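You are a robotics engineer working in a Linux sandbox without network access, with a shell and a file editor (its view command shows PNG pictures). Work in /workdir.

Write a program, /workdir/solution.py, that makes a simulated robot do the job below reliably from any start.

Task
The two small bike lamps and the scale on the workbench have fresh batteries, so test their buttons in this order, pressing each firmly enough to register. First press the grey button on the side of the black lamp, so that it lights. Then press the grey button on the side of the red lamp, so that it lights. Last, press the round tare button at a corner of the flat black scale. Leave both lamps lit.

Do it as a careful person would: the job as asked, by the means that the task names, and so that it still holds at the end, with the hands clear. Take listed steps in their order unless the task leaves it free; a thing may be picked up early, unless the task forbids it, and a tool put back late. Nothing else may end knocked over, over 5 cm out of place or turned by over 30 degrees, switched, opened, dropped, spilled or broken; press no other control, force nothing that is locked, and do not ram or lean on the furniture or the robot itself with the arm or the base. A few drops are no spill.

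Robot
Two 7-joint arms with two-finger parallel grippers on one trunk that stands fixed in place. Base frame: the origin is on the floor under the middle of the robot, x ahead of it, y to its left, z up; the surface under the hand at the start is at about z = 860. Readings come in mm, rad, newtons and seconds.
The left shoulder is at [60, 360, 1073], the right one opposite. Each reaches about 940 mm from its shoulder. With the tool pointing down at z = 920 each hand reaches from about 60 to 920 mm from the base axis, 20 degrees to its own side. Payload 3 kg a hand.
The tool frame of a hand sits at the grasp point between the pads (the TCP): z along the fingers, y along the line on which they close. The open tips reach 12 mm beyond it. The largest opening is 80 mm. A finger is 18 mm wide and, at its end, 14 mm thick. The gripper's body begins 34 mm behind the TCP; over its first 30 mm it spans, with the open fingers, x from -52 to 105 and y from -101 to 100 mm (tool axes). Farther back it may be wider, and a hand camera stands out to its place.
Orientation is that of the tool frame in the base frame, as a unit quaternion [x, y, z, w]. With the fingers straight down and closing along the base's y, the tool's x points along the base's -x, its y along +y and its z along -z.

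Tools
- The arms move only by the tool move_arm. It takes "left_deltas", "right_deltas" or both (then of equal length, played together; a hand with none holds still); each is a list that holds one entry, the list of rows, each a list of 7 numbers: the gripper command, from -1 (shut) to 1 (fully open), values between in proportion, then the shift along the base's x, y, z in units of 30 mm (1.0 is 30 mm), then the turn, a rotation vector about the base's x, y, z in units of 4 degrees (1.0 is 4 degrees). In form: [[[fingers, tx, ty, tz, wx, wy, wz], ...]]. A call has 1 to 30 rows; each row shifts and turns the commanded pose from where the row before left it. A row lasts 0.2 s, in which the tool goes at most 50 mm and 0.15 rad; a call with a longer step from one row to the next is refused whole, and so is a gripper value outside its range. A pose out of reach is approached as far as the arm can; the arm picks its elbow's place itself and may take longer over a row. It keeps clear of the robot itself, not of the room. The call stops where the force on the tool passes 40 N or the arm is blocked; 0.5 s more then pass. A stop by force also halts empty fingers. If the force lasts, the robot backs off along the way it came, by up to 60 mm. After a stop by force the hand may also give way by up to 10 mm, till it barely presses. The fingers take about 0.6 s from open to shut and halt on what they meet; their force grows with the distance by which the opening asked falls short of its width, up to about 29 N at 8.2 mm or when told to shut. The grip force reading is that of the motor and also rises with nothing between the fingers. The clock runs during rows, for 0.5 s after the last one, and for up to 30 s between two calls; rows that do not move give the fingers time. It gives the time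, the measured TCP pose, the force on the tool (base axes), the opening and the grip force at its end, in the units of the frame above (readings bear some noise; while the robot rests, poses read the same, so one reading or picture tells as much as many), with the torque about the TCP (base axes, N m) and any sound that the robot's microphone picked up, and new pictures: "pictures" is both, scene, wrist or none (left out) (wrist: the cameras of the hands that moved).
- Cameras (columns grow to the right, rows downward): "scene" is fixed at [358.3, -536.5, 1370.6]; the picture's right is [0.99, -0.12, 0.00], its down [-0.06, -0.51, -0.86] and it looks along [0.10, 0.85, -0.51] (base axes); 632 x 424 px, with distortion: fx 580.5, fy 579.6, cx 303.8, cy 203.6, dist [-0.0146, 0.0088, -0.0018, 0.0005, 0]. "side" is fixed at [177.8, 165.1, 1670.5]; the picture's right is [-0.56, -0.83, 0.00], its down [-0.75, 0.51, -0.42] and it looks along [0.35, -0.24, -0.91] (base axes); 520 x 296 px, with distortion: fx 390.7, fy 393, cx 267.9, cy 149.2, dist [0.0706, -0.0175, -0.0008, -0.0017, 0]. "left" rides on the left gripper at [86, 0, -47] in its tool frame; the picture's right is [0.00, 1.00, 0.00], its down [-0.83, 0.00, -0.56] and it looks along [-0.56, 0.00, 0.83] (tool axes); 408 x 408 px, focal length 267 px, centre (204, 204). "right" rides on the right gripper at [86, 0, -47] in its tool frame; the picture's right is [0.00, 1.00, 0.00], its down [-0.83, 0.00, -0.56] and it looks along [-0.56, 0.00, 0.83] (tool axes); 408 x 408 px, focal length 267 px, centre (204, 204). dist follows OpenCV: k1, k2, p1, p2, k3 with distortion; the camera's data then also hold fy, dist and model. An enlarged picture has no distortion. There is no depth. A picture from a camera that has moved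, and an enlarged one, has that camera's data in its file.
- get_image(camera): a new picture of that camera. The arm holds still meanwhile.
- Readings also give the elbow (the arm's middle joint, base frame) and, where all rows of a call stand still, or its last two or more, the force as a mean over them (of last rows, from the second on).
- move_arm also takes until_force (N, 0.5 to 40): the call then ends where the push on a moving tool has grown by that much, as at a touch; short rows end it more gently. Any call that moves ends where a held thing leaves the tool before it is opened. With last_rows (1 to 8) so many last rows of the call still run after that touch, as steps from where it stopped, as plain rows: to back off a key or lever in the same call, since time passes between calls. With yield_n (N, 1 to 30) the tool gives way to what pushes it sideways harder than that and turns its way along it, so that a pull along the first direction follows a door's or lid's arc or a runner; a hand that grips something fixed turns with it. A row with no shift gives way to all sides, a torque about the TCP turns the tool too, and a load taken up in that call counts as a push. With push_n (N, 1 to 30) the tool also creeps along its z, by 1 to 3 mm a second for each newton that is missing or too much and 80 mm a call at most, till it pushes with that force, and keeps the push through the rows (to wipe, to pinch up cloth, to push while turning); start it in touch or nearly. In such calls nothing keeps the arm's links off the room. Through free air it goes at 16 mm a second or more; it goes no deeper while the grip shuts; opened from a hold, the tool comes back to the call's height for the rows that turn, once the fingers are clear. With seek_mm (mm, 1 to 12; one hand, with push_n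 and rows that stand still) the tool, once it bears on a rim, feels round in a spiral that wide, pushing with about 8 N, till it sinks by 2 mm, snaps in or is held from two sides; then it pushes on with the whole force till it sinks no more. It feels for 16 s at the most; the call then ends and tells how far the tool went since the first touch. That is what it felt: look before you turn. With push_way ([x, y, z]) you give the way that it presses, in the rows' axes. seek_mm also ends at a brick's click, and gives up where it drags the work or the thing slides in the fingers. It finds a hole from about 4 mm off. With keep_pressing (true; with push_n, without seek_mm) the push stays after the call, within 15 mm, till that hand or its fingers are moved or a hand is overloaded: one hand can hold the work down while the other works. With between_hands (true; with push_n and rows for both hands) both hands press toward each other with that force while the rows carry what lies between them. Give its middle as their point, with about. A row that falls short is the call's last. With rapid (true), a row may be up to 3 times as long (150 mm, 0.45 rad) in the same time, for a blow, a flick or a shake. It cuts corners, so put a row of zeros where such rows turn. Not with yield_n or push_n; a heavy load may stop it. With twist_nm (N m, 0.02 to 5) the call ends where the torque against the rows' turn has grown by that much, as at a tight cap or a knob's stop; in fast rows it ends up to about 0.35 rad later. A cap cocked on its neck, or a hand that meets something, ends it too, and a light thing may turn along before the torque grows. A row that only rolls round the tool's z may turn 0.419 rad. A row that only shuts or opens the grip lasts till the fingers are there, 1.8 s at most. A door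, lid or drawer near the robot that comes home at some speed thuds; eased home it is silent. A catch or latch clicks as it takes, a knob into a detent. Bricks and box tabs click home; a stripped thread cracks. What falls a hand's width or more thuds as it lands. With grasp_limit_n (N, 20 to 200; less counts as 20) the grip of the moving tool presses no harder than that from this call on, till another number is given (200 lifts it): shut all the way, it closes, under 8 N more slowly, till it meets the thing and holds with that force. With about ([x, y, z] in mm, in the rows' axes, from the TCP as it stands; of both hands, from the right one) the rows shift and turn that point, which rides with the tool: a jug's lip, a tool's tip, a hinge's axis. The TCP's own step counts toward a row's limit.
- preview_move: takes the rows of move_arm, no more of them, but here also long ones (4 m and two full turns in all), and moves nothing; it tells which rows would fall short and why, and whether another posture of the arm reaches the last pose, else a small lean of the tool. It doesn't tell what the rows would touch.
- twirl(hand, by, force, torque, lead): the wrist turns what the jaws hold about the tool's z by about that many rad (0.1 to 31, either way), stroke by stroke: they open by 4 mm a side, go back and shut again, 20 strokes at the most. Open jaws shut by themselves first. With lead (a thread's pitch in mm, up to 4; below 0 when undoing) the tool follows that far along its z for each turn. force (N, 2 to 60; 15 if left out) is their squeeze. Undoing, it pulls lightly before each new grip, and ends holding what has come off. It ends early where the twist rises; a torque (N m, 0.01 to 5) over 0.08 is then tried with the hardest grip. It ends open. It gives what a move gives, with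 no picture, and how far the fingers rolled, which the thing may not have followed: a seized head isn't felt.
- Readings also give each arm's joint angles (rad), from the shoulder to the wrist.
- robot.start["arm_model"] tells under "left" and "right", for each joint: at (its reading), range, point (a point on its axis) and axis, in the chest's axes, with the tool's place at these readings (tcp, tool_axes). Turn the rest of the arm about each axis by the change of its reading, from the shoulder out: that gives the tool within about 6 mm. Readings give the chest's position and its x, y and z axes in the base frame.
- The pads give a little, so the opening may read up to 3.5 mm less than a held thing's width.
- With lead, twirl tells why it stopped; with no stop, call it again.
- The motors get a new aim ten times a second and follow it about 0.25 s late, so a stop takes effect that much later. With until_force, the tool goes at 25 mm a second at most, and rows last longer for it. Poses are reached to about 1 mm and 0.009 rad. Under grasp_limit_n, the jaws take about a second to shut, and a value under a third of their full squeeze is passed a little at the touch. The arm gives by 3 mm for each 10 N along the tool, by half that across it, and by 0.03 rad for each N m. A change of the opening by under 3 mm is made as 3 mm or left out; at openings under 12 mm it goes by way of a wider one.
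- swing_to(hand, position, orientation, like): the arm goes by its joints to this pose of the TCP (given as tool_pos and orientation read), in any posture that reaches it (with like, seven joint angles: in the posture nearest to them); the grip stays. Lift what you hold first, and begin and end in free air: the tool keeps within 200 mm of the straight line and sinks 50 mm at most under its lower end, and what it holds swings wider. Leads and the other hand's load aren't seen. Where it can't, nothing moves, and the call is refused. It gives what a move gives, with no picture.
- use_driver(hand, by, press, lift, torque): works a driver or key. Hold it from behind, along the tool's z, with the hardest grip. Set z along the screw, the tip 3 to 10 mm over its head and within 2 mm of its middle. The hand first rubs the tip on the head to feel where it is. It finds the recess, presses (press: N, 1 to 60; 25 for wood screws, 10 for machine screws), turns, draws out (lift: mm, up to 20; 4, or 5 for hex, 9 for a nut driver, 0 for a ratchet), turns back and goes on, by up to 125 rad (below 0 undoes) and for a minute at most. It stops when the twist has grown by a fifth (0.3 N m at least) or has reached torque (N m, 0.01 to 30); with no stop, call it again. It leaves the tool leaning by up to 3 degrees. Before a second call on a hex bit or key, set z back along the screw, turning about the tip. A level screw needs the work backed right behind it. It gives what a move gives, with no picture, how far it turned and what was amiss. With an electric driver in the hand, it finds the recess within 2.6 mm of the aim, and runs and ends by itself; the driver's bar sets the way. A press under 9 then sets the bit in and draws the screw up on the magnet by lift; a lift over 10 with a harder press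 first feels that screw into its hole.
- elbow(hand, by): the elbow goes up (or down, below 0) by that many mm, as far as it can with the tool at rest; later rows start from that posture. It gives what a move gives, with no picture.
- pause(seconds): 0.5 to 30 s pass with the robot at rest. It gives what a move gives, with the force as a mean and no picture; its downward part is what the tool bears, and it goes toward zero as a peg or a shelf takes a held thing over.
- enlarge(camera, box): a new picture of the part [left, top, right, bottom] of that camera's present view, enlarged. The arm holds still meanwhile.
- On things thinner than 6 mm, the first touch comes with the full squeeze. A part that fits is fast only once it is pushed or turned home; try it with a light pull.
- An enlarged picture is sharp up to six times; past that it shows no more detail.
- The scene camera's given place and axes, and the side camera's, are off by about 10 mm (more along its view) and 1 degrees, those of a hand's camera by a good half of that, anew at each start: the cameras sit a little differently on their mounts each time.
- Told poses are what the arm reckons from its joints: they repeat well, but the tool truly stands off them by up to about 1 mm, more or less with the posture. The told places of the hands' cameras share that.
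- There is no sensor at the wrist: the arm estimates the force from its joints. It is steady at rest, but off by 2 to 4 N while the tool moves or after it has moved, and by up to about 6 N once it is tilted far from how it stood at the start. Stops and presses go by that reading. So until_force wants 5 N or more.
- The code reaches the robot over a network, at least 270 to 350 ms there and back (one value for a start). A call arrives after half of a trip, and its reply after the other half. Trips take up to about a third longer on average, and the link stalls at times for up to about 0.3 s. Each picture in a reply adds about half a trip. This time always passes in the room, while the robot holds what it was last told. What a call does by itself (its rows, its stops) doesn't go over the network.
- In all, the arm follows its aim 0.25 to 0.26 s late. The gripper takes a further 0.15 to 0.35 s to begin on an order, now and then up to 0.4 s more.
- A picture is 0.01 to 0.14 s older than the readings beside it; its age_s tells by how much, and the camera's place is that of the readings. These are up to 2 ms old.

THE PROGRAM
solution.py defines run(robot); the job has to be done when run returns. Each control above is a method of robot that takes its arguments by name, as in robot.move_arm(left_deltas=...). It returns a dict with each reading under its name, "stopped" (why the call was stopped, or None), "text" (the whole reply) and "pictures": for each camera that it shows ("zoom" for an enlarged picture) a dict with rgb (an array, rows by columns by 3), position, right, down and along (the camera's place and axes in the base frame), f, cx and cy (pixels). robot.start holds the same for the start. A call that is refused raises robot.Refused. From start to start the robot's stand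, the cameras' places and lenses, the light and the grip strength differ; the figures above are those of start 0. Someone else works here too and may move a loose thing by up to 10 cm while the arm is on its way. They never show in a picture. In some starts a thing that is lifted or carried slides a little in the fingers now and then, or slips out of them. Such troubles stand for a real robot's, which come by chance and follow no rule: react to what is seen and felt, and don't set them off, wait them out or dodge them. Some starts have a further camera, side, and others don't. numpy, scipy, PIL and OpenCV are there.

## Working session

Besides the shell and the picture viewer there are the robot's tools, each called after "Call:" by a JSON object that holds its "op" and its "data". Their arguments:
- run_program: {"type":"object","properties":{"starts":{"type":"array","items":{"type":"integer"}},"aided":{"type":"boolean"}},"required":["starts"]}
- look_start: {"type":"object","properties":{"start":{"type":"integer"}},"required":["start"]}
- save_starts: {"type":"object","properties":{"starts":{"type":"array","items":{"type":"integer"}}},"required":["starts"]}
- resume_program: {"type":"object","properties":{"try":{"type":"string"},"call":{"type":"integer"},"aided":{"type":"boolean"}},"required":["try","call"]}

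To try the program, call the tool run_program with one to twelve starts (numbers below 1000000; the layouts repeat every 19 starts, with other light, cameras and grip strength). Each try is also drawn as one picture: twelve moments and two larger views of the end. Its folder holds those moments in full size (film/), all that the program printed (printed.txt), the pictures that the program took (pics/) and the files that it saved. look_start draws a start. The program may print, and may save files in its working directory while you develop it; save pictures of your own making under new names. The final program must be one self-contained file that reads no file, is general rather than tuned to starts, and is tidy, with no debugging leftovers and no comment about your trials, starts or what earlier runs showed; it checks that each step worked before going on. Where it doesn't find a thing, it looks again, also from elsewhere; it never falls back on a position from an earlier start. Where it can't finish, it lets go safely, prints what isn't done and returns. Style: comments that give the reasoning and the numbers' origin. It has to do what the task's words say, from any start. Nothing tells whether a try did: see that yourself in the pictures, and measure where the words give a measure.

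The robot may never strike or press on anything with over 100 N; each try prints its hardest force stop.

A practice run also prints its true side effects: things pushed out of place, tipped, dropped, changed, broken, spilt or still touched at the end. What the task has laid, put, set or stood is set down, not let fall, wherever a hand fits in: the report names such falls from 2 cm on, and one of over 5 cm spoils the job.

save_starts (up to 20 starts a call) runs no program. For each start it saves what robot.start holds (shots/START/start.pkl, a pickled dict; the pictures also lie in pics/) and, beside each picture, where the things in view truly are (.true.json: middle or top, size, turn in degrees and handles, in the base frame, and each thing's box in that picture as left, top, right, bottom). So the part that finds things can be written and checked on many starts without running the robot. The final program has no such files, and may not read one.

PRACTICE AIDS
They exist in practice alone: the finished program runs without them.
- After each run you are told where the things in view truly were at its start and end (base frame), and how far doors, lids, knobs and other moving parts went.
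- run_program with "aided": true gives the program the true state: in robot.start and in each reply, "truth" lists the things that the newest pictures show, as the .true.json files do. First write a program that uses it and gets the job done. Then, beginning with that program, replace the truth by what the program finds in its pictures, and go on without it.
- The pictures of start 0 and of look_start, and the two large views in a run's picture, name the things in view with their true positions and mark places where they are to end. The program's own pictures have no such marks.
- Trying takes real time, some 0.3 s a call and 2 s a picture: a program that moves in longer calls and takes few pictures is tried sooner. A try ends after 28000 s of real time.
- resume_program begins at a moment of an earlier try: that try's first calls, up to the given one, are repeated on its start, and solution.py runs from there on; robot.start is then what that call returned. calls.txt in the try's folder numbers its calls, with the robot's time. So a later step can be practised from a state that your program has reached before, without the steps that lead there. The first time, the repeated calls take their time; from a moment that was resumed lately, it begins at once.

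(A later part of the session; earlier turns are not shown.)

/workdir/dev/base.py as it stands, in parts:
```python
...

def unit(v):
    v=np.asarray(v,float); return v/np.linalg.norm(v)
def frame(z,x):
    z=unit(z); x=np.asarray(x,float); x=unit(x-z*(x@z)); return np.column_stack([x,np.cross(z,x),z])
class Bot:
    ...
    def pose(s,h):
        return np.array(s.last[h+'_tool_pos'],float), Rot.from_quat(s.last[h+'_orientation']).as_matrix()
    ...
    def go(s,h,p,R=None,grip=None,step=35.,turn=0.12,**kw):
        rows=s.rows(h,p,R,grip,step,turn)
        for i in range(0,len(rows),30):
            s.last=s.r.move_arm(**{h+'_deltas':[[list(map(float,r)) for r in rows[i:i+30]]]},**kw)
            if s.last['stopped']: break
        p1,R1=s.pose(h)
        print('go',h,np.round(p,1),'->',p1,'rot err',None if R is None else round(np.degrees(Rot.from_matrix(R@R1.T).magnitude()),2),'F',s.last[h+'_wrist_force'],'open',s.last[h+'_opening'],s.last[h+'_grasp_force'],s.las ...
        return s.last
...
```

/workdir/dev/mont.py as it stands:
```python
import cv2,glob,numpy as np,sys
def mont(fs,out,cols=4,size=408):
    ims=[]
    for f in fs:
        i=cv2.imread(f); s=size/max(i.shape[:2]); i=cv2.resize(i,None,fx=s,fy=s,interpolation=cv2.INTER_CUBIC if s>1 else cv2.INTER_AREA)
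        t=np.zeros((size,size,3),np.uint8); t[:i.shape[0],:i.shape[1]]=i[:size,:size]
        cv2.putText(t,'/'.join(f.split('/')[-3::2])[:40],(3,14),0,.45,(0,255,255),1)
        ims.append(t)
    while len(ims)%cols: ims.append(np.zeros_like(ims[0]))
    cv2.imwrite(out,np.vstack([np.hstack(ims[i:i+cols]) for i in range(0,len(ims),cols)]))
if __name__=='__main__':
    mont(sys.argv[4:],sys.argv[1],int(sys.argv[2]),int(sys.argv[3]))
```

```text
truly, at the start (base frame, mm): front lamp button middle [605.0, -50.0, 912.0], slid to -0.0 (shut 0.0, open 2.0); rear lamp button middle [645.0, -190.0, 912.0], slid to -0.0 (shut 0.0, open 2.0); kitchen scale tare button middle [594.0, 65.0, 879.0], slid to -0.0 (shut 0.0, open 2.0); kitchen scale middle [680.0, 120.0, 869.0], turned -90.0 degrees; rear bike lamp middle [669.0, -190.0, 904.0], turned -90.0 degrees; brake lever screw middle [773.0, 269.0, 881.0], turned to 0.0 degrees (shut -720.0, open 760.0); brake lever arm middle [775.0, 207.0, 867.0], turned to -0.0 degrees (shut 0.0, open 32.0); brake lever middle [788.0, 274.0, 868.0], turned -164.0 degrees; front bike lamp middle [629.0, -50.0, 904.0], turned -90.0 degrees; stem bolt middle [849.0, 383.0, 905.0], turned to 0.0 degrees (shut -720.0, open 760.0); rack clamp middle [899.0, 233.0, 867.0], turned -60.0 degrees; rack clamp bolt middle [908.0, 217.0, 879.0], turned to 0.0 degrees (shut -720.0, open 760.0); sanding block middle [850.0, -290.0, 875.0], turned 0.0 degrees; handlebar stem middle [836.0, 444.0, 880.0], turned -78.0 degrees; cleaning brush middle [845.0, -190.0, 877.0], turned -5.0 degrees; grease tin middle [835.0, -410.0, 871.0], turned -90.0 degrees
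truly, at the end (base frame, mm): front lamp button middle [606.0, -50.0, 912.0], slid to -0.0 (shut 0.0, open 2.0); rear lamp button middle [645.0, -190.0, 912.0], slid to -0.0 (shut 0.0, open 2.0); kitchen scale tare button middle [594.0, 65.0, 879.0], slid to -0.0 (shut 0.0, open 2.0); front bike lamp middle [630.0, -50.0, 904.0], turned -90.0 degrees; rear bike lamp middle [669.0, -190.0, 904.0], turned -90.0 degrees; kitchen scale middle [680.0, 120.0, 869.0], turned -90.0 degrees
truly, parts that move: front lamp button slides from 0 (shut) to 2 (open) mm: -0 at the start, -0 to 2 on the way, -0 at the end; rear lamp button slides from 0 (shut) to 2 (open) mm: -0 at the start, -0 to 2 on the way, -0 at the end; kitchen scale tare button slides from 0 (shut) to 2 (open) mm: -0 at the start, -0 to 1.7 on the way, -0 at the end; brake lever screw turns from -720 (shut) to 760 (open) degrees: 0 at the start, 0 to 0 on the way, 0 at the end; brake lever arm turns from 0 (shut) to 32 (open) degrees: -0 at the start, -0 to -0 on the way, -0 at the end; stem bolt turns from -720 (shut) to 760 (open) degrees: 0 at the start, 0 to 0 on the way, 0 at the end; rack clamp bolt turns from -720 (shut) to 760 (open) degrees: 0 at the start, 0 to 0 on the way, 0 at the end; tube drawer slides from 0 (shut) to 340 (open) mm: 0 at the start, 0 to 0 on the way, 0 at the end
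. ] -> [ 671.4 -189.6 1020.3] rot err 0.11 F [-1.2, -0.8, 0.5] open 80.1 0.0 None 28.7
go right [ 670.5 -190.   975. ] -> [ 670.5 -190.6  975.2] rot err 0.14 F [0.1, 0.3, 1.3] open 80.1 0.0 None 30.4
go right [ 670.5 -190.   918. ] -> [ 670.5 -190.   918.3] rot err 0.5 F [1.2, 0.5, 1.6] open 80.1 0.1 None 33.9
go right [ 670.5 -190.   918.3] -> [ 670.5 -189.8  917.7] rot err None F [1.1, 0.2, 1.5] open 52.2 18.2 None 36.7
['heard: click'] dict_keys(['stopped', 'text', 'clock', 'left_tool_pos', 'left_orientation', 'left_wrist_force', 'left_mean force', 'left_wrist_torque', 'left_opening', 'left_grasp_force', 'left_joint angles', 'left_elbow', 'right_tool_pos', 'right_orientation', 'right_wrist_force', 'right_mean force', 'right_wrist_torque', 'right_opening', 'right_grasp_force', 'right_joint angles', 'right_elbow', "right joints allow a turn about the tool's z of", 'chest position', 'chest axes', 'heard', 'truth', 'pictures'])
go right [ 670.5 -189.8  917.7] -> [ 670.5 -189.8  917.7] rot err None F [1.4, 0.2, 1.5] open 80.1 0.2 None 38.1
go right [ 670.5 -190.   975. ] -> [ 670.3 -190.7  974.2] rot err 0.33 F [0.3, 0.9, 1.1] open 80.1 0.0 None 39.4
go right [ 670.5 -190.  1020. ] -> [ 670.6 -189.3 1021.3] rot err 0.0 F [0.7, 0.4, 1.0] open 80.1 0.1 None 41.2
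go right [ 430 -450 1150] -> [ 429.2 -449.7 1149.2] rot err 0.26 F [-0.6, -0.5, 2.8] open 80.1 0.2 None 45.3
go left [ 480  150 1150] -> [ 479.8  149.3 1150.8] rot err 0.26 F [0.1, -0.4, -0.9] open 80.1 0.0 None 47.9
go left [594.  85. 999.] -> [593.7  85.5 998.7] rot err 0.38 F [-0.1, -2.0, -0.9] open 0.0 30.4 None 50.4
go left [594.  65. 924.] -> [593.9  65.3 923.4] rot err 0.36 F [0.0, -0.7, -0.9] open 0.0 30.6 None 53.6
go left [594.  65. 899.] -> [593.9  64.3 899.9] rot err 0.66 F [0.2, -0.2, 0.8] open 0.0 30.2 None 55.1
go left [594.  65. 883.] -> [594.2  64.7 891.9] rot err 0.16 F [0.3, -1.0, 2.1] open 0.0 30.4 stopped in row 16 (left hand): the force on the tool changed by as much as was asked; the commanded pose now lies on the row's line, as far along as the tool got 59.1
['heard: click']
{'name': 'kitchen scale tare button', 'centre': [594.0, 65.0, 877.0], 'handles': [[594.0, 65.0, 879.0]], 'moves': 'slides', 'axis': [0.0, 0.0, -1.0], 'now': 1.6, 'shut_open': [0.0, 2.0]}
go left [594.  85. 999.] -> [593.1  85.1 998.1] rot err 0.16 F [-0.8, -0.9, 0.4] open 0.0 30.8 None 61.2
go left [ 480    0 1150] -> [4.7980e+02 8.0000e-01 1.1503e+03] rot err 0.32 F [0.3, 0.2, -1.1] open 79.9 0.0 None 63.7

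start 11: the program ran to its end; ended at 67 s after 48 calls; force stops 0; side effects: none; picture: runs/005_start11/film.png
truly, at the start (base frame, mm): front lamp button middle [605.0, 0.0, 912.0], slid to -0.0 (shut 0.0, open 2.0); rear lamp button middle [645.0, -140.0, 912.0], slid to -0.0 (shut 0.0, open 2.0); kitchen scale tare button middle [594.0, 115.0, 879.0], slid to -0.0 (shut 0.0, open 2.0); kitchen scale middle [680.0, 170.0, 869.0], turned -90.0 degrees; front bike lamp middle [629.0, 0.0, 904.0], turned -90.0 degrees; brake lever arm middle [775.0, 257.0, 867.0], turned to -0.0 degrees (shut 0.0, open 32.0); brake lever screw middle [773.0, 319.0, 881.0], turned to 0.0 degrees (shut -720.0, open 760.0); rear bike lamp middle [669.0, -140.0, 904.0], turned -90.0 degrees; brake lever middle [788.0, 323.0, 868.0], turned -164.0 degrees; rack clamp bolt middle [909.0, 266.0, 879.0], turned to 0.0 degrees (shut -720.0, open 760.0); rack clamp middle [899.0, 282.0, 867.0], turned -60.0 degrees; tube drawer middle [691.0, 30.0, 734.0], slid to 0.0 (shut 0.0, open 340.0); sponge middle [840.0, -50.0, 876.0]; handlebar stem middle [836.0, 494.0, 880.0], turned -78.0 degrees
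truly, at the end (base frame, mm): front lamp button middle [606.0, -1.0, 912.0], slid to -0.0 (shut 0.0, open 2.0); rear lamp button middle [646.0, -140.0, 912.0], slid to -0.0 (shut 0.0, open 2.0); kitchen scale tare button middle [594.0, 115.0, 879.0], slid to -0.0 (shut 0.0, open 2.0); front bike lamp middle [630.0, -1.0, 904.0], turned -90.0 degrees; rear bike lamp middle [670.0, -140.0, 904.0], turned -90.0 degrees; kitchen scale middle [680.0, 170.0, 869.0], turned -90.0 degrees
truly, parts that move: front lamp button slides from 0 (shut) to 2 (open) mm: -0 at the start, -0 to 2 on the way, -0 at the end; rear lamp button slides from 0 (shut) to 2 (open) mm: -0 at the start, -0 to 2 on the way, -0 at the end; kitchen scale tare button slides from 0 (shut) to 2 (open) mm: -0 at the start, -0 to 1.6 on the way, -0 at the end; brake lever arm turns from 0 (shut) to 32 (open) degrees: -0 at the start, -0 to -0 on the way, -0 at the end; brake lever screw turns from -720 (shut) to 760 (open) degrees: 0 at the start, 0 to 0 on the way, 0 at the end; rack clamp bolt turns from -720 (shut) to 760 (open) degrees: 0 at the start, 0 to 0 on the way, 0 at the end; tube drawer slides from 0 (shut) to 340 (open) mm: 0 at the start, 0 to 0 on the way, 0 at the end
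 670.8 -139.9 1019.7] rot err 0.18 F [0.1, 2.1, 0.0] open 80.0 0.0 None 29.1
go right [ 670.5 -140.   975. ] -> [ 669.9 -139.6  975.3] rot err 0.08 F [0.8, 0.3, -0.5] open 80.0 0.1 None 30.8
go right [ 670.5 -140.   918. ] -> [ 671.2 -140.3  917.6] rot err 0.18 F [2.2, 1.5, 1.4] open 80.0 0.1 None 34.4
go right [ 671.2 -140.3  917.6] -> [ 671.4 -140.8  917.8] rot err None F [1.7, 3.3, -0.1] open 52.2 20.6 None 37.4
['heard: click'] dict_keys(['stopped', 'text', 'clock', 'left_tool_pos', 'left_orientation', 'left_wrist_force', 'left_mean force', 'left_wrist_torque', 'left_opening', 'left_grasp_force', 'left_joint angles', 'left_elbow', 'right_tool_pos', 'right_orientation', 'right_wrist_force', 'right_mean force', 'right_wrist_torque', 'right_opening', 'right_grasp_force', 'right_joint angles', 'right_elbow', "right joints allow a turn about the tool's z of", 'chest position', 'chest axes', 'heard', 'truth', 'pictures'])
go right [ 671.4 -140.8  917.8] -> [ 671.4 -140.8  917.8] rot err None F [1.9, 3.5, -0.2] open 80.0 0.1 None 38.8
go right [ 670.5 -140.   975. ] -> [ 670.6 -139.7  974.5] rot err 0.36 F [0.6, 1.0, 0.8] open 80.0 0.0 None 40.0
go right [ 670.5 -140.  1020. ] -> [ 669.8 -140.1 1020.8] rot err 0.36 F [1.0, 2.8, 0.8] open 80.0 0.1 None 41.9
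go right [ 430 -450 1150] -> [ 430.7 -449.9 1149.1] rot err 0.49 F [1.0, 1.7, 0.3] open 80.0 0.1 None 46.0
go left [ 480  150 1150] -> [ 480.   150.1 1151. ] rot err 0.23 F [-0.4, 0.5, -0.3] open 80.0 0.1 None 48.7
go left [594. 135. 999.] -> [594.3 135.9 998.7] rot err 0.23 F [-1.4, -0.5, -0.4] open 0.0 27.2 None 51.2
go left [594. 115. 924.] -> [593.2 114.8 924.2] rot err 0.26 F [-0.8, 0.5, 0.0] open 0.0 27.3 None 54.5
go left [594. 115. 899.] -> [594.3 114.  899. ] rot err 0.36 F [1.1, -1.5, -1.0] open 0.0 26.8 None 56.0
go left [594. 115. 883.] -> [594.7 115.7 891.3] rot err 0.23 F [0.1, -0.2, 2.3] open 0.0 27.4 stopped in row 17 (left hand): the force on the tool changed by as much as was asked; the commanded pose now lies on the row's line, as far along as the tool got 60.3
['heard: click']
{'name': 'kitchen scale tare button', 'centre': [594.0, 115.0, 878.0], 'handles': [[594.0, 115.0, 879.0]], 'moves': 'slides', 'axis': [0.0, 0.0, -1.0], 'now': 1.5, 'shut_open': [0.0, 2.0]}
go left [594. 135. 999.] -> [593.6 135.5 998. ] rot err 0.23 F [-0.1, -1.5, -1.4] open 0.0 27.4 None 62.4
go left [ 480    0 1150] -> [ 4.8040e+02 -6.0000e-01  1.1506e+03] rot err 0.28 F [0.0, -0.4, -1.2] open 79.6 0.1 None 65.1

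start 12: the program ran to its end; ended at 72 s after 48 calls; force stops 0; side effects: rear lamp tipped; rear lamp was pushed out of place; picture: runs/005_start12/film.png
truly, at the start (base frame, mm): front lamp button middle [605.0, -50.0, 912.0], slid to -0.0 (shut 0.0, open 2.0); rear lamp button middle [645.0, -190.0, 912.0], slid to -0.0 (shut 0.0, open 2.0); kitchen scale tare button middle [594.0, 65.0, 879.0], slid to -0.0 (shut 0.0, open 2.0); rear bike lamp middle [669.0, -190.0, 904.0], turned -90.0 degrees; front bike lamp middle [629.0, -50.0, 904.0], turned -90.0 degrees; kitchen scale middle [680.0, 120.0, 869.0], turned -90.0 degrees; brake lever arm middle [775.0, 207.0, 867.0], turned to -0.0 degrees (shut 0.0, open 32.0); brake lever screw middle [773.0, 269.0, 881.0], turned to 0.0 degrees (shut -720.0, open 760.0); cleaning brush middle [845.0, -190.0, 877.0], turned -5.0 degrees; brake lever middle [788.0, 273.0, 868.0], turned -164.0 degrees; sanding block middle [850.0, -290.0, 875.0], turned 0.0 degrees; sponge middle [840.0, -100.0, 876.0]; grease tin middle [835.0, -410.0, 871.0], turned -90.0 degrees
truly, at the end (base frame, mm): front lamp button middle [606.0, -51.0, 912.0], slid to -0.0 (shut 0.0, open 2.0); rear lamp button middle [643.0, -190.0, 863.0], slid to -0.0 (shut 0.0, open 2.0); kitchen scale tare button middle [594.0, 65.0, 879.0], slid to -0.0 (shut 0.0, open 2.0); front bike lamp middle [630.0, -51.0, 904.0], turned -90.0 degrees; kitchen scale middle [680.0, 120.0, 869.0], turned -90.0 degrees; rear bike lamp middle [653.0, -190.0, 886.0], turned -90.0 degrees
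truly, parts that move: front lamp button slides from 0 (shut) to 2 (open) mm: -0 at the start, -0 to 2 on the way, -0 at the end; rear lamp button slides from 0 (shut) to 2 (open) mm: -0 at the start, -0 to 2 on the way, -0 at the end; kitchen scale tare button slides from 0 (shut) to 2 (open) mm: -0 at the start, -0 to 1.5 on the way, -0 at the end; brake lever arm turns from 0 (shut) to 32 (open) degrees: -0 at the start, -0 to -0 on the way, -0 at the end; brake lever screw turns from -720 (shut) to 760 (open) degrees: 0 at the start, 0 to 0 on the way, 0 at the end; tube drawer slides from 0 (shut) to 340 (open) mm: 0 at the start, 0 to 0 on the way, 0 at the end; rack clamp bolt turns from -720 (shut) to 760 (open) degrees: 0 at the start, 0 to 0 on the way, 0 at the end
5
go right [ 670.5 -190.   918. ] -> [ 671.1 -189.6  917.7] rot err 0.16 F [1.4, 0.0, 0.7] open 80.2 0.1 None 37.1
go right [ 671.1 -189.6  917.7] -> [ 671.1 -189.6  917.9] rot err None F [1.3, 0.0, 0.6] open 52.1 19.4 None 40.3
['heard: click'] dict_keys(['stopped', 'text', 'clock', 'left_tool_pos', 'left_orientation', 'left_wrist_force', 'left_mean force', 'left_wrist_torque', 'left_opening', 'left_grasp_force', 'left_joint angles', 'left_elbow', 'right_tool_pos', 'right_orientation', 'right_wrist_force', 'right_mean force', 'right_wrist_torque', 'right_opening', 'right_grasp_force', 'right_joint angles', 'right_elbow', "right joints allow a turn about the tool's z of", 'chest position', 'chest axes', 'heard', 'truth', 'pictures'])
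go right [ 671.1 -189.6  917.9] -> [ 671.1 -189.6  917.8] rot err None F [0.9, 0.5, 0.2] open 80.2 0.0 None 41.8
go right [ 670.5 -190.   975. ] -> [ 670.  -190.5  974.7] rot err 0.16 F [0.3, 0.5, -1.0] open 80.2 0.1 None 43.0
MOVED lowlit_rear 43.0 rear lamp button [645.0, -190.0, 912.0] None -> [643.0, -190.0, 863.0] None
MOVED lowlit_rear 43.0 rear bike lamp [669.0, -190.0, 904.0] -90.0 -> [653.0, -190.0, 886.0] -90.0
go right [ 670.5 -190.  1020. ] -> [ 670.3 -189.8 1019.8] rot err 0.16 F [0.2, -0.1, -0.6] open 80.2 0.1 None 44.9
go right [ 430 -450 1150] -> [ 429.2 -450.2 1150.2] rot err 0.43 F [0.5, 0.6, -1.4] open 80.2 0.1 None 49.1
go left [ 480  150 1150] -> [ 479.5  150.  1150.5] rot err 0.16 F [-0.4, 1.1, -0.8] open 80.2 0.0 None 51.7
go left [594.  85. 999.] -> [594.1  85.8 999.7] rot err 0.23 F [-0.4, -0.9, 0.2] open 0.0 24.3 None 55.1
go left [594.  65. 924.] -> [593.6  65.2 924. ] rot err 0.26 F [-0.6, -1.1, 0.1] open 0.0 24.4 None 58.5
go left [594.  65. 899.] -> [594.5  65.3 899.1] rot err 0.26 F [0.2, 0.0, 0.6] open 0.0 24.8 None 60.2
go left [594.  65. 883.] -> [594.6  65.4 891.2] rot err 0.2 F [-1.1, 0.5, 2.3] open 0.0 24.8 stopped in row 17 (left hand): the force on the tool changed by as much as was asked; the commanded pose now lies on the row's line, as far along as the tool got 64.5
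['heard: click']
{'name': 'kitchen scale tare button', 'centre': [594.0, 65.0, 878.0], 'handles': [[594.0, 65.0, 879.0]], 'moves': 'slides', 'axis': [0.0, 0.0, -1.0], 'now': 1.5, 'shut_open': [0.0, 2.0]}
go left [594.  85. 999.] -> [594.3  84.8 997.2] rot err 0.2 F [-0.2, -0.4, 2.1] open 0.0 24.4 None 67.5
go left [ 480    0 1150] -> [ 4.797e+02 -2.000e-01  1.150e+03] rot err 0.28 F [0.6, -0.7, 1.0] open 79.8 0.1 None 70.1
```

```bash
cd /workdir; grep -h MOVED runs/005_*/printed.txt; ls runs/005_start12 runs/005_start12/film; cat runs/005_start12/calls.txt | sed -n 18,32p | tr '\n' ';'; python3 - <<'E'
import pickle,cv2,numpy as np
L=pickle.load(open('runs/005_start12/log.pkl','rb'))
ims=[e['pic']['rgb'][:,:,::-1] for e in L if e['tag'] in('low_rear','down_rear','lowlit_rear','hoverlit_rear')]
cv2.imwrite('view/a.png',np.hstack(ims))
E
```

```text
MOVED lowlit_rear 43.0 rear lamp button [645.0, -190.0, 912.0] None -> [643.0, -190.0, 863.0] None
MOVED lowlit_rear 43.0 rear bike lamp [669.0, -190.0, 904.0] -90.0 -> [653.0, -190.0, 886.0] -90.0
runs/005_start12:
calls.txt
film
film.png
log.pkl
pics
printed.txt
solution.py

runs/005_start12/film:
00_0s.png
01_5s.png
02_10s.png
03_16s.png
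04_22s.png
05_27s.png
06_40s.png
07_49s.png
08_55s.png
09_60s.png
10_67s.png
11_72s.png
18 27.8 s get_image;19 29.2 s move_arm;20 29.6 s get_image;21 31.6 s move_arm;22 32.0 s get_image;23 33.5 s move_arm;24 33.8 s get_image;25 37.1 s move_arm;26 37.5 s get_image;27 40.3 s move_arm;28 41.8 s move_arm;29 43.0 s move_arm;30 43.4 s get_image;31 44.9 s move_arm;32 45.2 s get_image;
```

View /workdir/view/a.png

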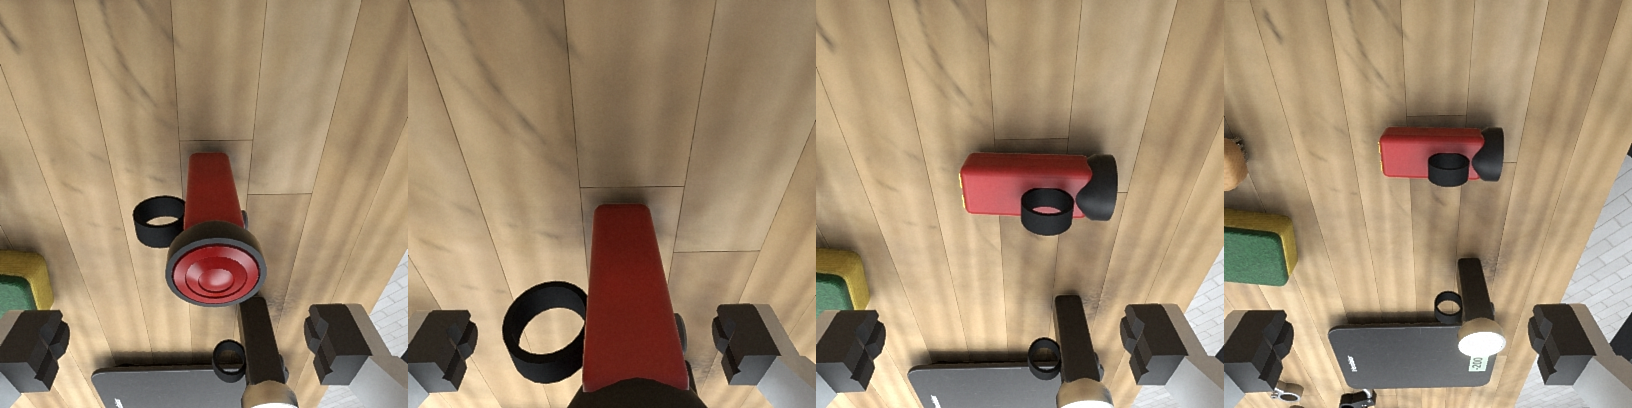

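```bash
cd /workdir; cp solution.py dev/collect.py; sed -i "s/        print('go',h/        if VERB: print('go',h/; s/^def unit/VERB=False\ndef unit/" dev/base.py; cat dev/base.py > solution.py; cat >> solution.py <<'E'
def show(b,robot,h,tag):
    r=robot.get_image(camera=h)
    T=r['truth']; T=T if isinstance(T,list) else T['things']
    print(tag,b.last['clock'],b.last[h+'_opening'],b.last[h+'_grasp_force'],b.last.get('heard'),[(t['centre'],t.get('yaw'),t.get('tilt'),t.get('foot_top_z'),t.get('now')) for t in T if t['name'].startswith('rear')])
def run(robot):
    b=Bot(robot); h='right'
    b.last=robot.pause(seconds=0.5) if 'right_tool_pos' not in robot.start else robot.start
    b.go(h,b.pose(h)[0],None,grip=0.1,grasp_limit_n=20); show(b,robot,h,'shut')
    b.go(h,b.pose(h)[0],None,grip=1); show(b,robot,h,'open')
    robot.pause(seconds=1); show(b,robot,h,'wait')
    b.go(h,b.pose(h)[0]+[0,0,57]); show(b,robot,h,'up')
E
```

```text
(no output)
```

Call:
{"op": "resume_program", "data": {"try": "005_start12", "call": 25, "aided": true}}

```text
start 12: the program ran to its end; ended at 47 s after 8 calls; force stops 0; side effects: none; picture: runs/006_start12/film.png
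truly, at the start (base frame, mm): front lamp button middle [605.0, -50.0, 912.0], slid to -0.0 (shut 0.0, open 2.0); rear lamp button middle [645.0, -190.0, 912.0], slid to -0.0 (shut 0.0, open 2.0); kitchen scale tare button middle [594.0, 65.0, 879.0], slid to -0.0 (shut 0.0, open 2.0); rear bike lamp middle [669.0, -190.0, 904.0], turned -90.0 degrees; front bike lamp middle [629.0, -50.0, 904.0], turned -90.0 degrees; kitchen scale middle [680.0, 120.0, 869.0], turned -90.0 degrees; brake lever arm middle [775.0, 207.0, 867.0], turned to -0.0 degrees (shut 0.0, open 32.0); brake lever screw middle [773.0, 269.0, 881.0], turned to 0.0 degrees (shut -720.0, open 760.0); cleaning brush middle [845.0, -190.0, 877.0], turned -5.0 degrees; brake lever middle [788.0, 273.0, 868.0], turned -164.0 degrees; sanding block middle [850.0, -290.0, 875.0], turned 0.0 degrees; sponge middle [840.0, -100.0, 876.0]; grease tin middle [835.0, -410.0, 871.0], turned -90.0 degrees
truly, at the end (base frame, mm): front lamp button middle [605.0, -50.0, 912.0], slid to -0.0 (shut 0.0, open 2.0); rear lamp button middle [646.0, -190.0, 912.0], slid to -0.0 (shut 0.0, open 2.0); kitchen scale tare button middle [594.0, 65.0, 879.0], slid to -0.0 (shut 0.0, open 2.0); rear bike lamp middle [670.0, -190.0, 904.0], turned -90.0 degrees; front bike lamp middle [629.0, -50.0, 904.0], turned -90.0 degrees; cleaning brush middle [845.0, -190.0, 877.0], turned -5.0 degrees; sponge middle [840.0, -100.0, 876.0]; sanding block middle [850.0, -290.0, 875.0], turned 0.0 degrees; grease tin middle [835.0, -410.0, 871.0], turned -90.0 degrees; tube drawer middle [691.0, -20.0, 734.0], slid to 0.0 (shut 0.0, open 340.0); nut middle [945.0, -295.0, 864.0], turned 10.0 degrees; bolt middle [975.0, -250.0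, 869.0], turned -30.0 degrees; kitchen scale middle [680.0, 120.0, 869.0], turned -90.0 degrees; degreaser bottle middle [1010.0, -150.0, 954.0], turned -96.0 degrees; degreaser bottle cap middle [1010.0, -150.0, 1043.0], turned -96.0 degrees; washer middle [1000.0, -340.0, 861.0], turned 50.0 degrees
truly, parts that move: front lamp button slides from 0 (shut) to 2 (open) mm: -0 at the start, -0 to 2 on the way, -0 at the end; rear lamp button slides from 0 (shut) to 2 (open) mm: -0 at the start, -0 to 2 on the way, -0 at the end; kitchen scale tare button slides from 0 (shut) to 2 (open) mm: -0 at the start, -0 to -0 on the way, -0 at the end; brake lever arm turns from 0 (shut) to 32 (open) degrees: -0 at the start, -0 to -0 on the way, -0 at the end; brake lever screw turns from -720 (shut) to 760 (open) degrees: 0 at the start, 0 to 0 on the way, 0 at the end; tube drawer slides from 0 (shut) to 340 (open) mm: 0 at the start, 0 to 0 on the way, 0 at the end; rack clamp bolt turns from -720 (shut) to 760 (open) degrees: 0 at the start, 0 to 0 on the way, 0 at the end
shut 39.8 52.1 19.4 click [([668.0, -190.0, 904.0], -90.0, 0, [860.0, 948.0], None)]
open 41.8 80.2 0.1 None [([646.0, -190.0, 912.0], None, None, None, -0.0), ([670.0, -190.0, 904.0], -90.0, 0, [860.0, 948.0], None)]
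wait 41.8 80.2 0.1 None [([646.0, -190.0, 912.0], None, None, None, -0.0), ([670.0, -190.0, 904.0], -90.0, 0, [860.0, 948.0], None)]
up 46.0 80.2 0.0 None [([646.0, -190.0, 912.0], None, None, None, -0.0), ([670.0, -190.0, 904.0], -90.0, 0, [860.0, 948.0], None)]
```

```bash
cd /workdir; cat dev/base.py > solution.py; cat >> solution.py <<'E'
def show(b,robot,h,tag):
    r=robot.get_image(camera=h)
    T=r['truth']; T=T if isinstance(T,list) else T['things']
    print(tag,b.last['clock'],b.last[h+'_opening'],b.last[h+'_grasp_force'],b.last.get('heard'),[(t['centre'],t.get('yaw'),t.get('tilt'),t.get('foot_top_z'),t.get('now')) for t in T if t['name'].startswith('rear')])
def run(robot):
    b=Bot(robot); h='right'
    show(b,robot,h,'now')
    b.last=robot.pause(seconds=1); show(b,robot,h,'wait')
E
```

```text
(no output)
```

Call:
{"op": "resume_program", "data": {"try": "005_start12", "call": 28, "aided": true}}

```text
start 12: the program ran to its end; ended at 45 s after 3 calls; force stops 0; side effects: rear lamp was pushed out of place; rear lamp is still touched; picture: runs/007_start12/film.png
truly, at the start (base frame, mm): front lamp button middle [605.0, -50.0, 912.0], slid to -0.0 (shut 0.0, open 2.0); rear lamp button middle [645.0, -190.0, 912.0], slid to -0.0 (shut 0.0, open 2.0); kitchen scale tare button middle [594.0, 65.0, 879.0], slid to -0.0 (shut 0.0, open 2.0); rear bike lamp middle [669.0, -190.0, 904.0], turned -90.0 degrees; front bike lamp middle [629.0, -50.0, 904.0], turned -90.0 degrees; kitchen scale middle [680.0, 120.0, 869.0], turned -90.0 degrees; brake lever arm middle [775.0, 207.0, 867.0], turned to -0.0 degrees (shut 0.0, open 32.0); brake lever screw middle [773.0, 269.0, 881.0], turned to 0.0 degrees (shut -720.0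, open 760.0); cleaning brush middle [845.0, -190.0, 877.0], turned -5.0 degrees; brake lever middle [788.0, 273.0, 868.0], turned -164.0 degrees; sanding block middle [850.0, -290.0, 875.0], turned 0.0 degrees; sponge middle [840.0, -100.0, 876.0]; grease tin middle [835.0, -410.0, 871.0], turned -90.0 degrees
truly, at the end (base frame, mm): kitchen scale tare button middle [594.0, 65.0, 879.0], slid to -0.0 (shut 0.0, open 2.0); rear bike lamp middle [676.0, -190.0, 909.0], turned -90.0 degrees; front bike lamp middle [629.0, -50.0, 904.0], turned -90.0 degrees; cleaning brush middle [845.0, -190.0, 877.0], turned -5.0 degrees; sponge middle [840.0, -100.0, 876.0]; sanding block middle [850.0, -290.0, 875.0], turned 0.0 degrees; tube drawer middle [691.0, -20.0, 734.0], slid to 0.0 (shut 0.0, open 340.0); grease tin middle [835.0, -410.0, 871.0], turned -90.0 degrees; nut middle [945.0, -295.0, 864.0], turned 10.0 degrees; bolt middle [975.0, -250.0, 869.0], turned -30.0 degrees; kitchen scale middle [680.0, 120.0, 869.0], turned -90.0 degrees; degreaser bottle middle [1010.0, -150.0, 954.0], turned -96.0 degrees; degreaser bottle cap middle [1010.0, -150.0, 1043.0], turned -96.0 degrees; washer middle [1000.0, -340.0, 861.0], turned 50.0 degrees; brake lever arm middle [775.0, 207.0, 867.0], turned to -0.0 degrees (shut 0.0, open 32.0); rag drawer middle [691.0, -560.0, 734.0], slid to 0.0 (shut 0.0, open 340.0)
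truly, parts that move: front lamp button slides from 0 (shut) to 2 (open) mm: -0 at the start, -0 to -0 on the way, -0 at the end; rear lamp button slides from 0 (shut) to 2 (open) mm: -0 at the start, -0 to 2 on the way, -0 at the end; kitchen scale tare button slides from 0 (shut) to 2 (open) mm: -0 at the start, -0 to -0 on the way, -0 at the end; brake lever arm turns from 0 (shut) to 32 (open) degrees: -0 at the start, -0 to -0 on the way, -0 at the end; brake lever screw turns from -720 (shut) to 760 (open) degrees: 0 at the start, 0 to 0 on the way, 0 at the end; tube drawer slides from 0 (shut) to 340 (open) mm: 0 at the start, 0 to 0 on the way, 0 at the end; rag drawer slides from 0 (shut) to 340 (open) mm: 0 at the start, 0 to 0 on the way, 0 at the end
now 41.8 80.2 0.1 click [([676.0, -190.0, 909.0], -90.0, 34, [856.0, 961.0], None)]
wait 44.2 80.2 0.1 None [([676.0, -190.0, 909.0], -90.0, 34, [856.0, 961.0], None)]
```

```bash
cd /workdir; cat dev/base.py > solution.py; cat >> solution.py <<'E'
def st(robot,h):
    r=robot.get_image(camera=h)
    T=r['truth']; T=T if isinstance(T,list) else T['things']
    return [t for t in T if t['name']=='rear bike lamp'][0]
def jaws(b,h,ops,**kw):
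    b.last=b.r.move_arm(**{h+'_deltas':[[[o/40-1,0,0,0,0,0,0] for o in ops]]},**kw); b.grip[h]=ops[-1]/40-1
    return b.last
def run(robot):
    b=Bot(robot); h='right'
    R=frame([0,0,-1],[0,-1,0])
    styles={'A':([44],[80]),'B':([44],[53,56,59,62,80]),'C':([62,59,56,53,50],[53,56,59,62,80]),'D':([62,50],[56,80])}
    for name,(cl,op) in styles.items():
        out=[]
        for k in range(5):
            t=st(robot,h); c=t['centre']
            if t['tilt']>3: print('tilted'); return
            b.go(h,[c[0]+1.5,c[1],918],R)
            t0=b.last['clock']
            r=jaws(b,h,cl,grasp_limit_n=20); t1=st(robot,h)
            r2=jaws(b,h,op); t2=st(robot,h)
            out.append(f"{r[h+'_opening']}/{r[h+'_grasp_force']}/{r.get('heard')}/{r2.get('heard')} dx {t1['centre'][0]-c[0]:.0f},{t2['centre'][0]-c[0]:.0f} tilt {t1['tilt']},{t2['tilt']} {r2['clock']-t0:.0f}s")
        print(name,' | '.join(out))
E
```

```text
(no output)
```

Call:
{"op": "resume_program", "data": {"try": "005_start12", "call": 25, "aided": true}}

```text
start 12: the program ran to its end; ended at 180 s after 120 calls; force stops 0; side effects: none; picture: runs/008_start12/film.png
truly, at the start (base frame, mm): front lamp button middle [605.0, -50.0, 912.0], slid to -0.0 (shut 0.0, open 2.0); rear lamp button middle [645.0, -190.0, 912.0], slid to -0.0 (shut 0.0, open 2.0); kitchen scale tare button middle [594.0, 65.0, 879.0], slid to -0.0 (shut 0.0, open 2.0); rear bike lamp middle [669.0, -190.0, 904.0], turned -90.0 degrees; front bike lamp middle [629.0, -50.0, 904.0], turned -90.0 degrees; kitchen scale middle [680.0, 120.0, 869.0], turned -90.0 degrees; brake lever arm middle [775.0, 207.0, 867.0], turned to -0.0 degrees (shut 0.0, open 32.0); brake lever screw middle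 [773.0, 269.0, 881.0], turned to 0.0 degrees (shut -720.0, open 760.0); cleaning brush middle [845.0, -190.0, 877.0], turned -5.0 degrees; brake lever middle [788.0, 273.0, 868.0], turned -164.0 degrees; sanding block middle [850.0, -290.0, 875.0], turned 0.0 degrees; sponge middle [840.0, -100.0, 876.0]; grease tin middle [835.0, -410.0, 871.0], turned -90.0 degrees
truly, at the end (base frame, mm): rear lamp button middle [656.0, -190.0, 912.0], slid to -0.0 (shut 0.0, open 2.0); kitchen scale tare button middle [594.0, 65.0, 879.0], slid to -0.0 (shut 0.0, open 2.0); rear bike lamp middle [680.0, -190.0, 904.0], turned -90.0 degrees; front bike lamp middle [629.0, -50.0, 904.0], turned -90.0 degrees; cleaning brush middle [845.0, -190.0, 877.0], turned -5.0 degrees; sponge middle [840.0, -100.0, 876.0]; sanding block middle [850.0, -290.0, 875.0], turned 0.0 degrees; tube drawer middle [691.0, -20.0, 734.0], slid to 0.0 (shut 0.0, open 340.0); grease tin middle [835.0, -410.0, 871.0], turned -90.0 degrees; nut middle [945.0, -295.0, 864.0], turned 10.0 degrees; bolt middle [975.0, -250.0, 869.0], turned -30.0 degrees; kitchen scale middle [680.0, 120.0, 869.0], turned -90.0 degrees; degreaser bottle middle [1010.0, -150.0, 954.0], turned -96.0 degrees; degreaser bottle cap middle [1010.0, -150.0, 1043.0], turned -96.0 degrees; washer middle [1000.0, -340.0, 861.0], turned 50.0 degrees; brake lever arm middle [775.0, 207.0, 867.0], turned to -0.0 degrees (shut 0.0, open 32.0)
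truly, parts that move: front lamp button slides from 0 (shut) to 2 (open) mm: -0 at the start, -0 to -0 on the way, -0 at the end; rear lamp button slides from 0 (shut) to 2 (open) mm: -0 at the start, -0 to 2 on the way, -0 at the end; kitchen scale tare button slides from 0 (shut) to 2 (open) mm: -0 at the start, -0 to -0 on the way, -0 at the end; brake lever arm turns from 0 (shut) to 32 (open) degrees: -0 at the start, -0 to -0 on the way, -0 at the end; brake lever screw turns from -720 (shut) to 760 (open) degrees: 0 at the start, 0 to 0 on the way, 0 at the end; tube drawer slides from 0 (shut) to 340 (open) mm: 0 at the start, 0 to 0 on the way, 0 at the end; rag drawer slides from 0 (shut) to 340 (open) mm: 0 at the start, 0 to 0 on the way, 0 at the end
A 52.1/18.8/click/None dx -1,1 tilt 0,0 4s | 52.1/19.3/click/None dx -2,0 tilt 0,0 5s | 52.1/19.6/click/None dx -1,1 tilt 0,0 5s | 52.1/19.9/click/None dx -1,1 tilt 0,0 4s | 52.1/19.9/click/None dx 0,1 tilt 0,0 4s
B 52.1/18.7/click/None dx -1,0 tilt 0,0 5s | 52.1/19.1/click/None dx -1,0 tilt 0,0 5s | 52.1/19.3/click/None dx -1,0 tilt 0,0 5s | 52.1/19.5/click/None dx 0,1 tilt 0,0 5s | 52.1/20.2/click/None dx -1,0 tilt 0,0 5s
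C 52.1/19.9/click/None dx -1,0 tilt 0,0 5s | 52.1/18.9/click/None dx -1,1 tilt 0,0 5s | 52.1/20.4/click/None dx -1,0 tilt 0,0 6s | 52.1/19.4/click/None dx -1,0 tilt 0,0 6s | 52.1/19.5/click/None dx -1,1 tilt 0,0 6s
D 52.1/19.3/click/None dx -1,1 tilt 0,0 5s | 52.1/20.0/click/click dx -1,2 tilt 0,0 5s | 52.1/19.6/click/None dx -2,0 tilt 0,0 4s | 52.1/19.4/click/None dx -1,0 tilt 0,0 4s | 52.1/19.3/click/None dx -1,1 tilt 0,0 4s
```

```bash
cd /workdir; python3 - <<'E'
s=open('solution.py').read()
i=s.index('def run(robot)')
s=s[:i]+'''def run(robot):
    b=Bot(robot); h='right'
    R=frame([0,0,-1],[0,-1,0])
    styles={'E':([60,56.5,53.3],[56.5,60,80],200),'F':([61,58,54.7,51.5],[54.7,58,61,80],200),'G':([60,56.5,53.3,50],[53.3,56.5,60,80],20),'H':([60,56.5,53.3],[56.5,60,80],20),'I':([61,57.5,54.2],[57.5,61,80],20)}
    t=st(robot,h)
    for name,(cl,op,lim) in styles.items():
        out=[]
        for k in range(10):
            c=t['centre']
            if t['tilt']>3: print('tilted'); return
            b.go(h,[c[0]+(1.5 if k%2 else -0.5),c[1],918],R)
            r=jaws(b,h,cl,grasp_limit_n=lim)
            r2=jaws(b,h,op); t=st(robot,h)
            out.append(f"{r[h+'_opening']}/{r[h+'_grasp_force']:.0f}/{(r.get('heard') or '-')[0]}{(r2.get('heard') or '-')[0]}/{t['centre'][0]-c[0]:.0f}")
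        print(name,' '.join(out))
'''
open('solution.py','w').write(s)
E
```

```text
(no output)
```

Call:
{"op": "resume_program", "data": {"try": "005_start12", "call": 25, "aided": true}}

```text
start 12: the program ran to its end; ended at 198 s after 113 calls; force stops 2, the hardest at 40 N; side effects: rear lamp is still touched; picture: runs/009_start12/film.png
truly, at the start (base frame, mm): front lamp button middle [605.0, -50.0, 912.0], slid to -0.0 (shut 0.0, open 2.0); rear lamp button middle [645.0, -190.0, 912.0], slid to -0.0 (shut 0.0, open 2.0); kitchen scale tare button middle [594.0, 65.0, 879.0], slid to -0.0 (shut 0.0, open 2.0); rear bike lamp middle [669.0, -190.0, 904.0], turned -90.0 degrees; front bike lamp middle [629.0, -50.0, 904.0], turned -90.0 degrees; kitchen scale middle [680.0, 120.0, 869.0], turned -90.0 degrees; brake lever arm middle [775.0, 207.0, 867.0], turned to -0.0 degrees (shut 0.0, open 32.0); brake lever screw middle [773.0, 269.0, 881.0], turned to 0.0 degrees (shut -720.0, open 760.0); cleaning brush middle [845.0, -190.0, 877.0], turned -5.0 degrees; brake lever middle [788.0, 273.0, 868.0], turned -164.0 degrees; sanding block middle [850.0, -290.0, 875.0], turned 0.0 degrees; sponge middle [840.0, -100.0, 876.0]; grease tin middle [835.0, -410.0, 871.0], turned -90.0 degrees
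truly, at the end (base frame, mm): kitchen scale tare button middle [594.0, 65.0, 879.0], slid to -0.0 (shut 0.0, open 2.0); rear bike lamp middle [653.0, -193.0, 909.0], turned -89.0 degrees; front bike lamp middle [629.0, -50.0, 904.0], turned -90.0 degrees; cleaning brush middle [845.0, -190.0, 877.0], turned -5.0 degrees; sponge middle [840.0, -100.0, 876.0]; sanding block middle [850.0, -290.0, 875.0], turned 0.0 degrees; tube drawer middle [691.0, -20.0, 734.0], slid to 0.0 (shut 0.0, open 340.0); grease tin middle [835.0, -410.0, 871.0], turned -90.0 degrees; nut middle [945.0, -295.0, 864.0], turned 10.0 degrees; kitchen scale middle [680.0, 120.0, 869.0], turned -90.0 degrees; bolt middle [975.0, -250.0, 869.0], turned -30.0 degrees; degreaser bottle middle [1010.0, -150.0, 954.0], turned -96.0 degrees; washer middle [1000.0, -340.0, 861.0], turned 50.0 degrees; degreaser bottle cap middle [1010.0, -150.0, 1043.0], turned -96.0 degrees; rag drawer middle [691.0, -560.0, 734.0], slid to 0.0 (shut 0.0, open 340.0); brake lever arm middle [775.0, 207.0, 867.0], turned to -0.0 degrees (shut 0.0, open 32.0)
truly, parts that move: front lamp button slides from 0 (shut) to 2 (open) mm: -0 at the start, -0 to -0 on the way, -0 at the end; rear lamp button slides from 0 (shut) to 2 (open) mm: -0 at the start, -0 to 2 on the way, -0 at the end; kitchen scale tare button slides from 0 (shut) to 2 (open) mm: -0 at the start, -0 to -0 on the way, -0 at the end; brake lever arm turns from 0 (shut) to 32 (open) degrees: -0 at the start, -0 to -0 on the way, -0 at the end; brake lever screw turns from -720 (shut) to 760 (open) degrees: 0 at the start, 0 to 0 on the way, 0 at the end; tube drawer slides from 0 (shut) to 340 (open) mm: 0 at the start, 0 to 0 on the way, 0 at the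 end; rag drawer slides from 0 (shut) to 340 (open) mm: 0 at the start, 0 to 0 on the way, 0 at the end
E 53.6/2/cc/-5 53.6/2/cc/-3 52.4/9/c-/-2 53.6/1/cc/1 53.6/2/cc/0 53.6/2/c-/0 53.6/2/cc/1 52.4/9/cc/0 53.6/2/c-/2 53.6/2/c-/0
F 52.1/20/c-/-2 52.1/19/c-/1 52.1/19/c-/-2 52.4/19/cc/1 52.1/18/c-/-1 52.4/20/c-/1 52.1/20/c-/-3 52.1/18/c-/0 52.1/20/c-/-2 52.1/19/c-/2
tilted
```

```bash
cd /workdir; tail -22 runs/009_start12/calls.txt | tr '\n' ';'; ls runs/009_start12/pics/*.png | wc -l; python3 dev/mont.py view/a.png 4 400 $(ls runs/009_start12/pics/*.png | tail -4)
```

```text
117 166.4 s move_arm;118 166.8 s get_image;119 168.0 s move_arm;120 170.3 s move_arm;121 172.3 s move_arm;122 172.7 s get_image;123 174.0 s move_arm;124 176.4 s move_arm;125 178.3 s move_arm;126 178.7 s get_image;127 179.9 s move_arm;128 182.9 s move_arm;129 185.0 s move_arm;130 185.3 s get_image;131 186.6 s move_arm;132 189.2 s move_arm;133 191.5 s move_arm;134 191.8 s get_image;135 193.1 s move_arm;136 195.6 s move_arm;137 197.6 s move_arm;138 198.0 s get_image;29
```

View /workdir/view/a.png

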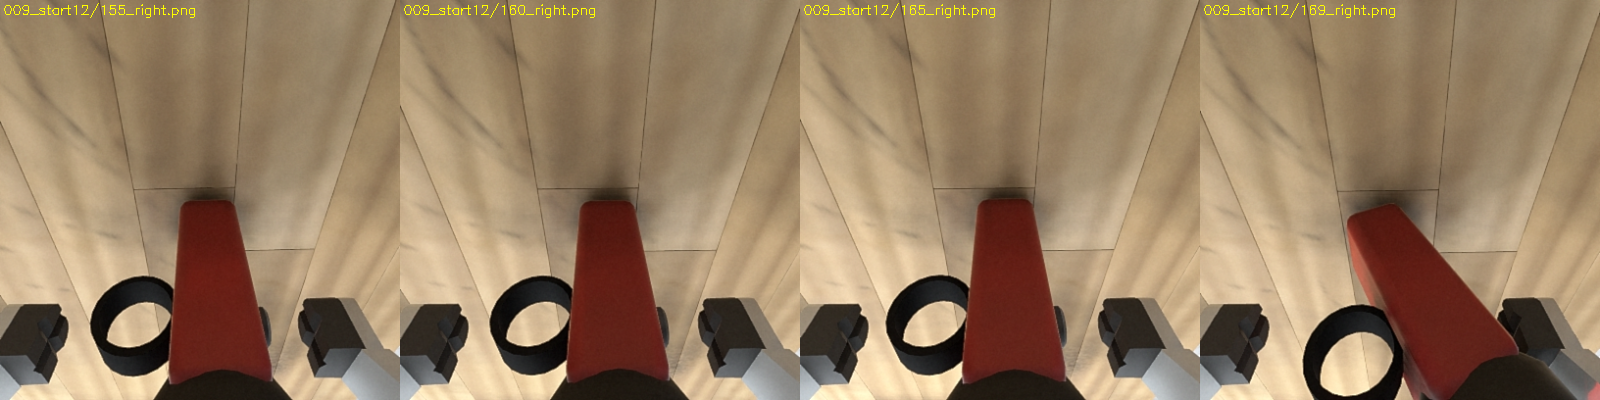

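```bash
cd /workdir; cp solution.py dev/cycles.py; cat dev/base.py > solution.py; cat >> solution.py <<'E'
def run(robot):
    h='right'
    print([l for l in robot.start['text'].split('\n') if not l.startswith(('left','chest'))])
    r=robot.get_image(camera=h)
    T=r['truth']; T=T if isinstance(T,list) else T['things']
    print([t for t in T if t['name'].startswith('rear')])
E
```

```text
(no output)
```

Call:
{"op": "resume_program", "data": {"try": "009_start12", "call": 136, "aided": true}}

```text
start 12: the program ran to its end; ended at 196 s after 1 calls; force stops 2, the hardest at 40 N; side effects: rear lamp is still touched; rear lamp button is still touched; picture: runs/010_start12/film.png
truly, at the start (base frame, mm): front lamp button middle [605.0, -50.0, 912.0], slid to -0.0 (shut 0.0, open 2.0); rear lamp button middle [645.0, -190.0, 912.0], slid to -0.0 (shut 0.0, open 2.0); kitchen scale tare button middle [594.0, 65.0, 879.0], slid to -0.0 (shut 0.0, open 2.0); rear bike lamp middle [669.0, -190.0, 904.0], turned -90.0 degrees; front bike lamp middle [629.0, -50.0, 904.0], turned -90.0 degrees; kitchen scale middle [680.0, 120.0, 869.0], turned -90.0 degrees; brake lever arm middle [775.0, 207.0, 867.0], turned to -0.0 degrees (shut 0.0, open 32.0); brake lever screw middle [773.0, 269.0, 881.0], turned to 0.0 degrees (shut -720.0, open 760.0); cleaning brush middle [845.0, -190.0, 877.0], turned -5.0 degrees; brake lever middle [788.0, 273.0, 868.0], turned -164.0 degrees; sanding block middle [850.0, -290.0, 875.0], turned 0.0 degrees; sponge middle [840.0, -100.0, 876.0]; grease tin middle [835.0, -410.0, 871.0], turned -90.0 degrees
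truly, at the end (base frame, mm): kitchen scale tare button middle [594.0, 65.0, 879.0], slid to -0.0 (shut 0.0, open 2.0); rear bike lamp middle [655.0, -193.0, 904.0], turned -89.0 degrees; front bike lamp middle [629.0, -50.0, 904.0], turned -90.0 degrees; cleaning brush middle [845.0, -190.0, 877.0], turned -5.0 degrees; sponge middle [840.0, -100.0, 876.0]; sanding block middle [850.0, -290.0, 875.0], turned 0.0 degrees; tube drawer middle [691.0, -20.0, 734.0], slid to 0.0 (shut 0.0, open 340.0); grease tin middle [835.0, -410.0, 871.0], turned -90.0 degrees; nut middle [945.0, -295.0, 864.0], turned 10.0 degrees; kitchen scale middle [680.0, 120.0, 869.0], turned -90.0 degrees; bolt middle [975.0, -250.0, 869.0], turned -30.0 degrees; degreaser bottle middle [1010.0, -150.0, 954.0], turned -96.0 degrees; washer middle [1000.0, -340.0, 861.0], turned 50.0 degrees; degreaser bottle cap middle [1010.0, -150.0, 1043.0], turned -96.0 degrees; rag drawer middle [691.0, -560.0, 734.0], slid to 0.0 (shut 0.0, open 340.0); brake lever arm middle [775.0, 207.0, 867.0], turned to -0.0 degrees (shut 0.0, open 32.0)
truly, parts that move: front lamp button slides from 0 (shut) to 2 (open) mm: -0 at the start, -0 to -0 on the way, -0 at the end; rear lamp button slides from 0 (shut) to 2 (open) mm: -0 at the start, -0 to 2 on the way, 2 at the end; kitchen scale tare button slides from 0 (shut) to 2 (open) mm: -0 at the start, -0 to -0 on the way, -0 at the end; brake lever arm turns from 0 (shut) to 32 (open) degrees: -0 at the start, -0 to -0 on the way, -0 at the end; brake lever screw turns from -720 (shut) to 760 (open) degrees: 0 at the start, 0 to 0 on the way, 0 at the end; tube drawer slides from 0 (shut) to 340 (open) mm: 0 at the start, 0 to 0 on the way, 0 at the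 end; rag drawer slides from 0 (shut) to 340 (open) mm: 0 at the start, 0 to 0 on the way, 0 at the end
['clock: 195.6', 'right_tool_pos: [657.1, -192.5, 918.0]', 'right_orientation: [0.708, -0.707, -0.002, 0.002]', 'right_wrist_force: [-1.7, 1.3, 0.0]', 'right_mean force: [-1.68, 1.34, 0.01]', 'right_wrist_torque: [-0.05, -0.23, 0.05]', 'right_opening: 52.1', 'right_grasp_force: 19.7', 'right_joint angles: [-0.033, 0.422, 0.326, 1.93, -0.178, 0.824, -1.183]', 'right_elbow: [261.0, -340.1, 1329.0]', "right joints allow a turn about the tool's z of: [3.491, -2.967]", 'heard: click', 'stops so far: 2, the hardest at 40 N']
[{'name': 'rear bike lamp', 'centre': [655.0, -193.0, 904.0], 'size': [39.0, 58.0, 88.0], 'yaw': -89.0, 'tilt': 0, 'foot_top_z': [860.0, 948.0]}]
```

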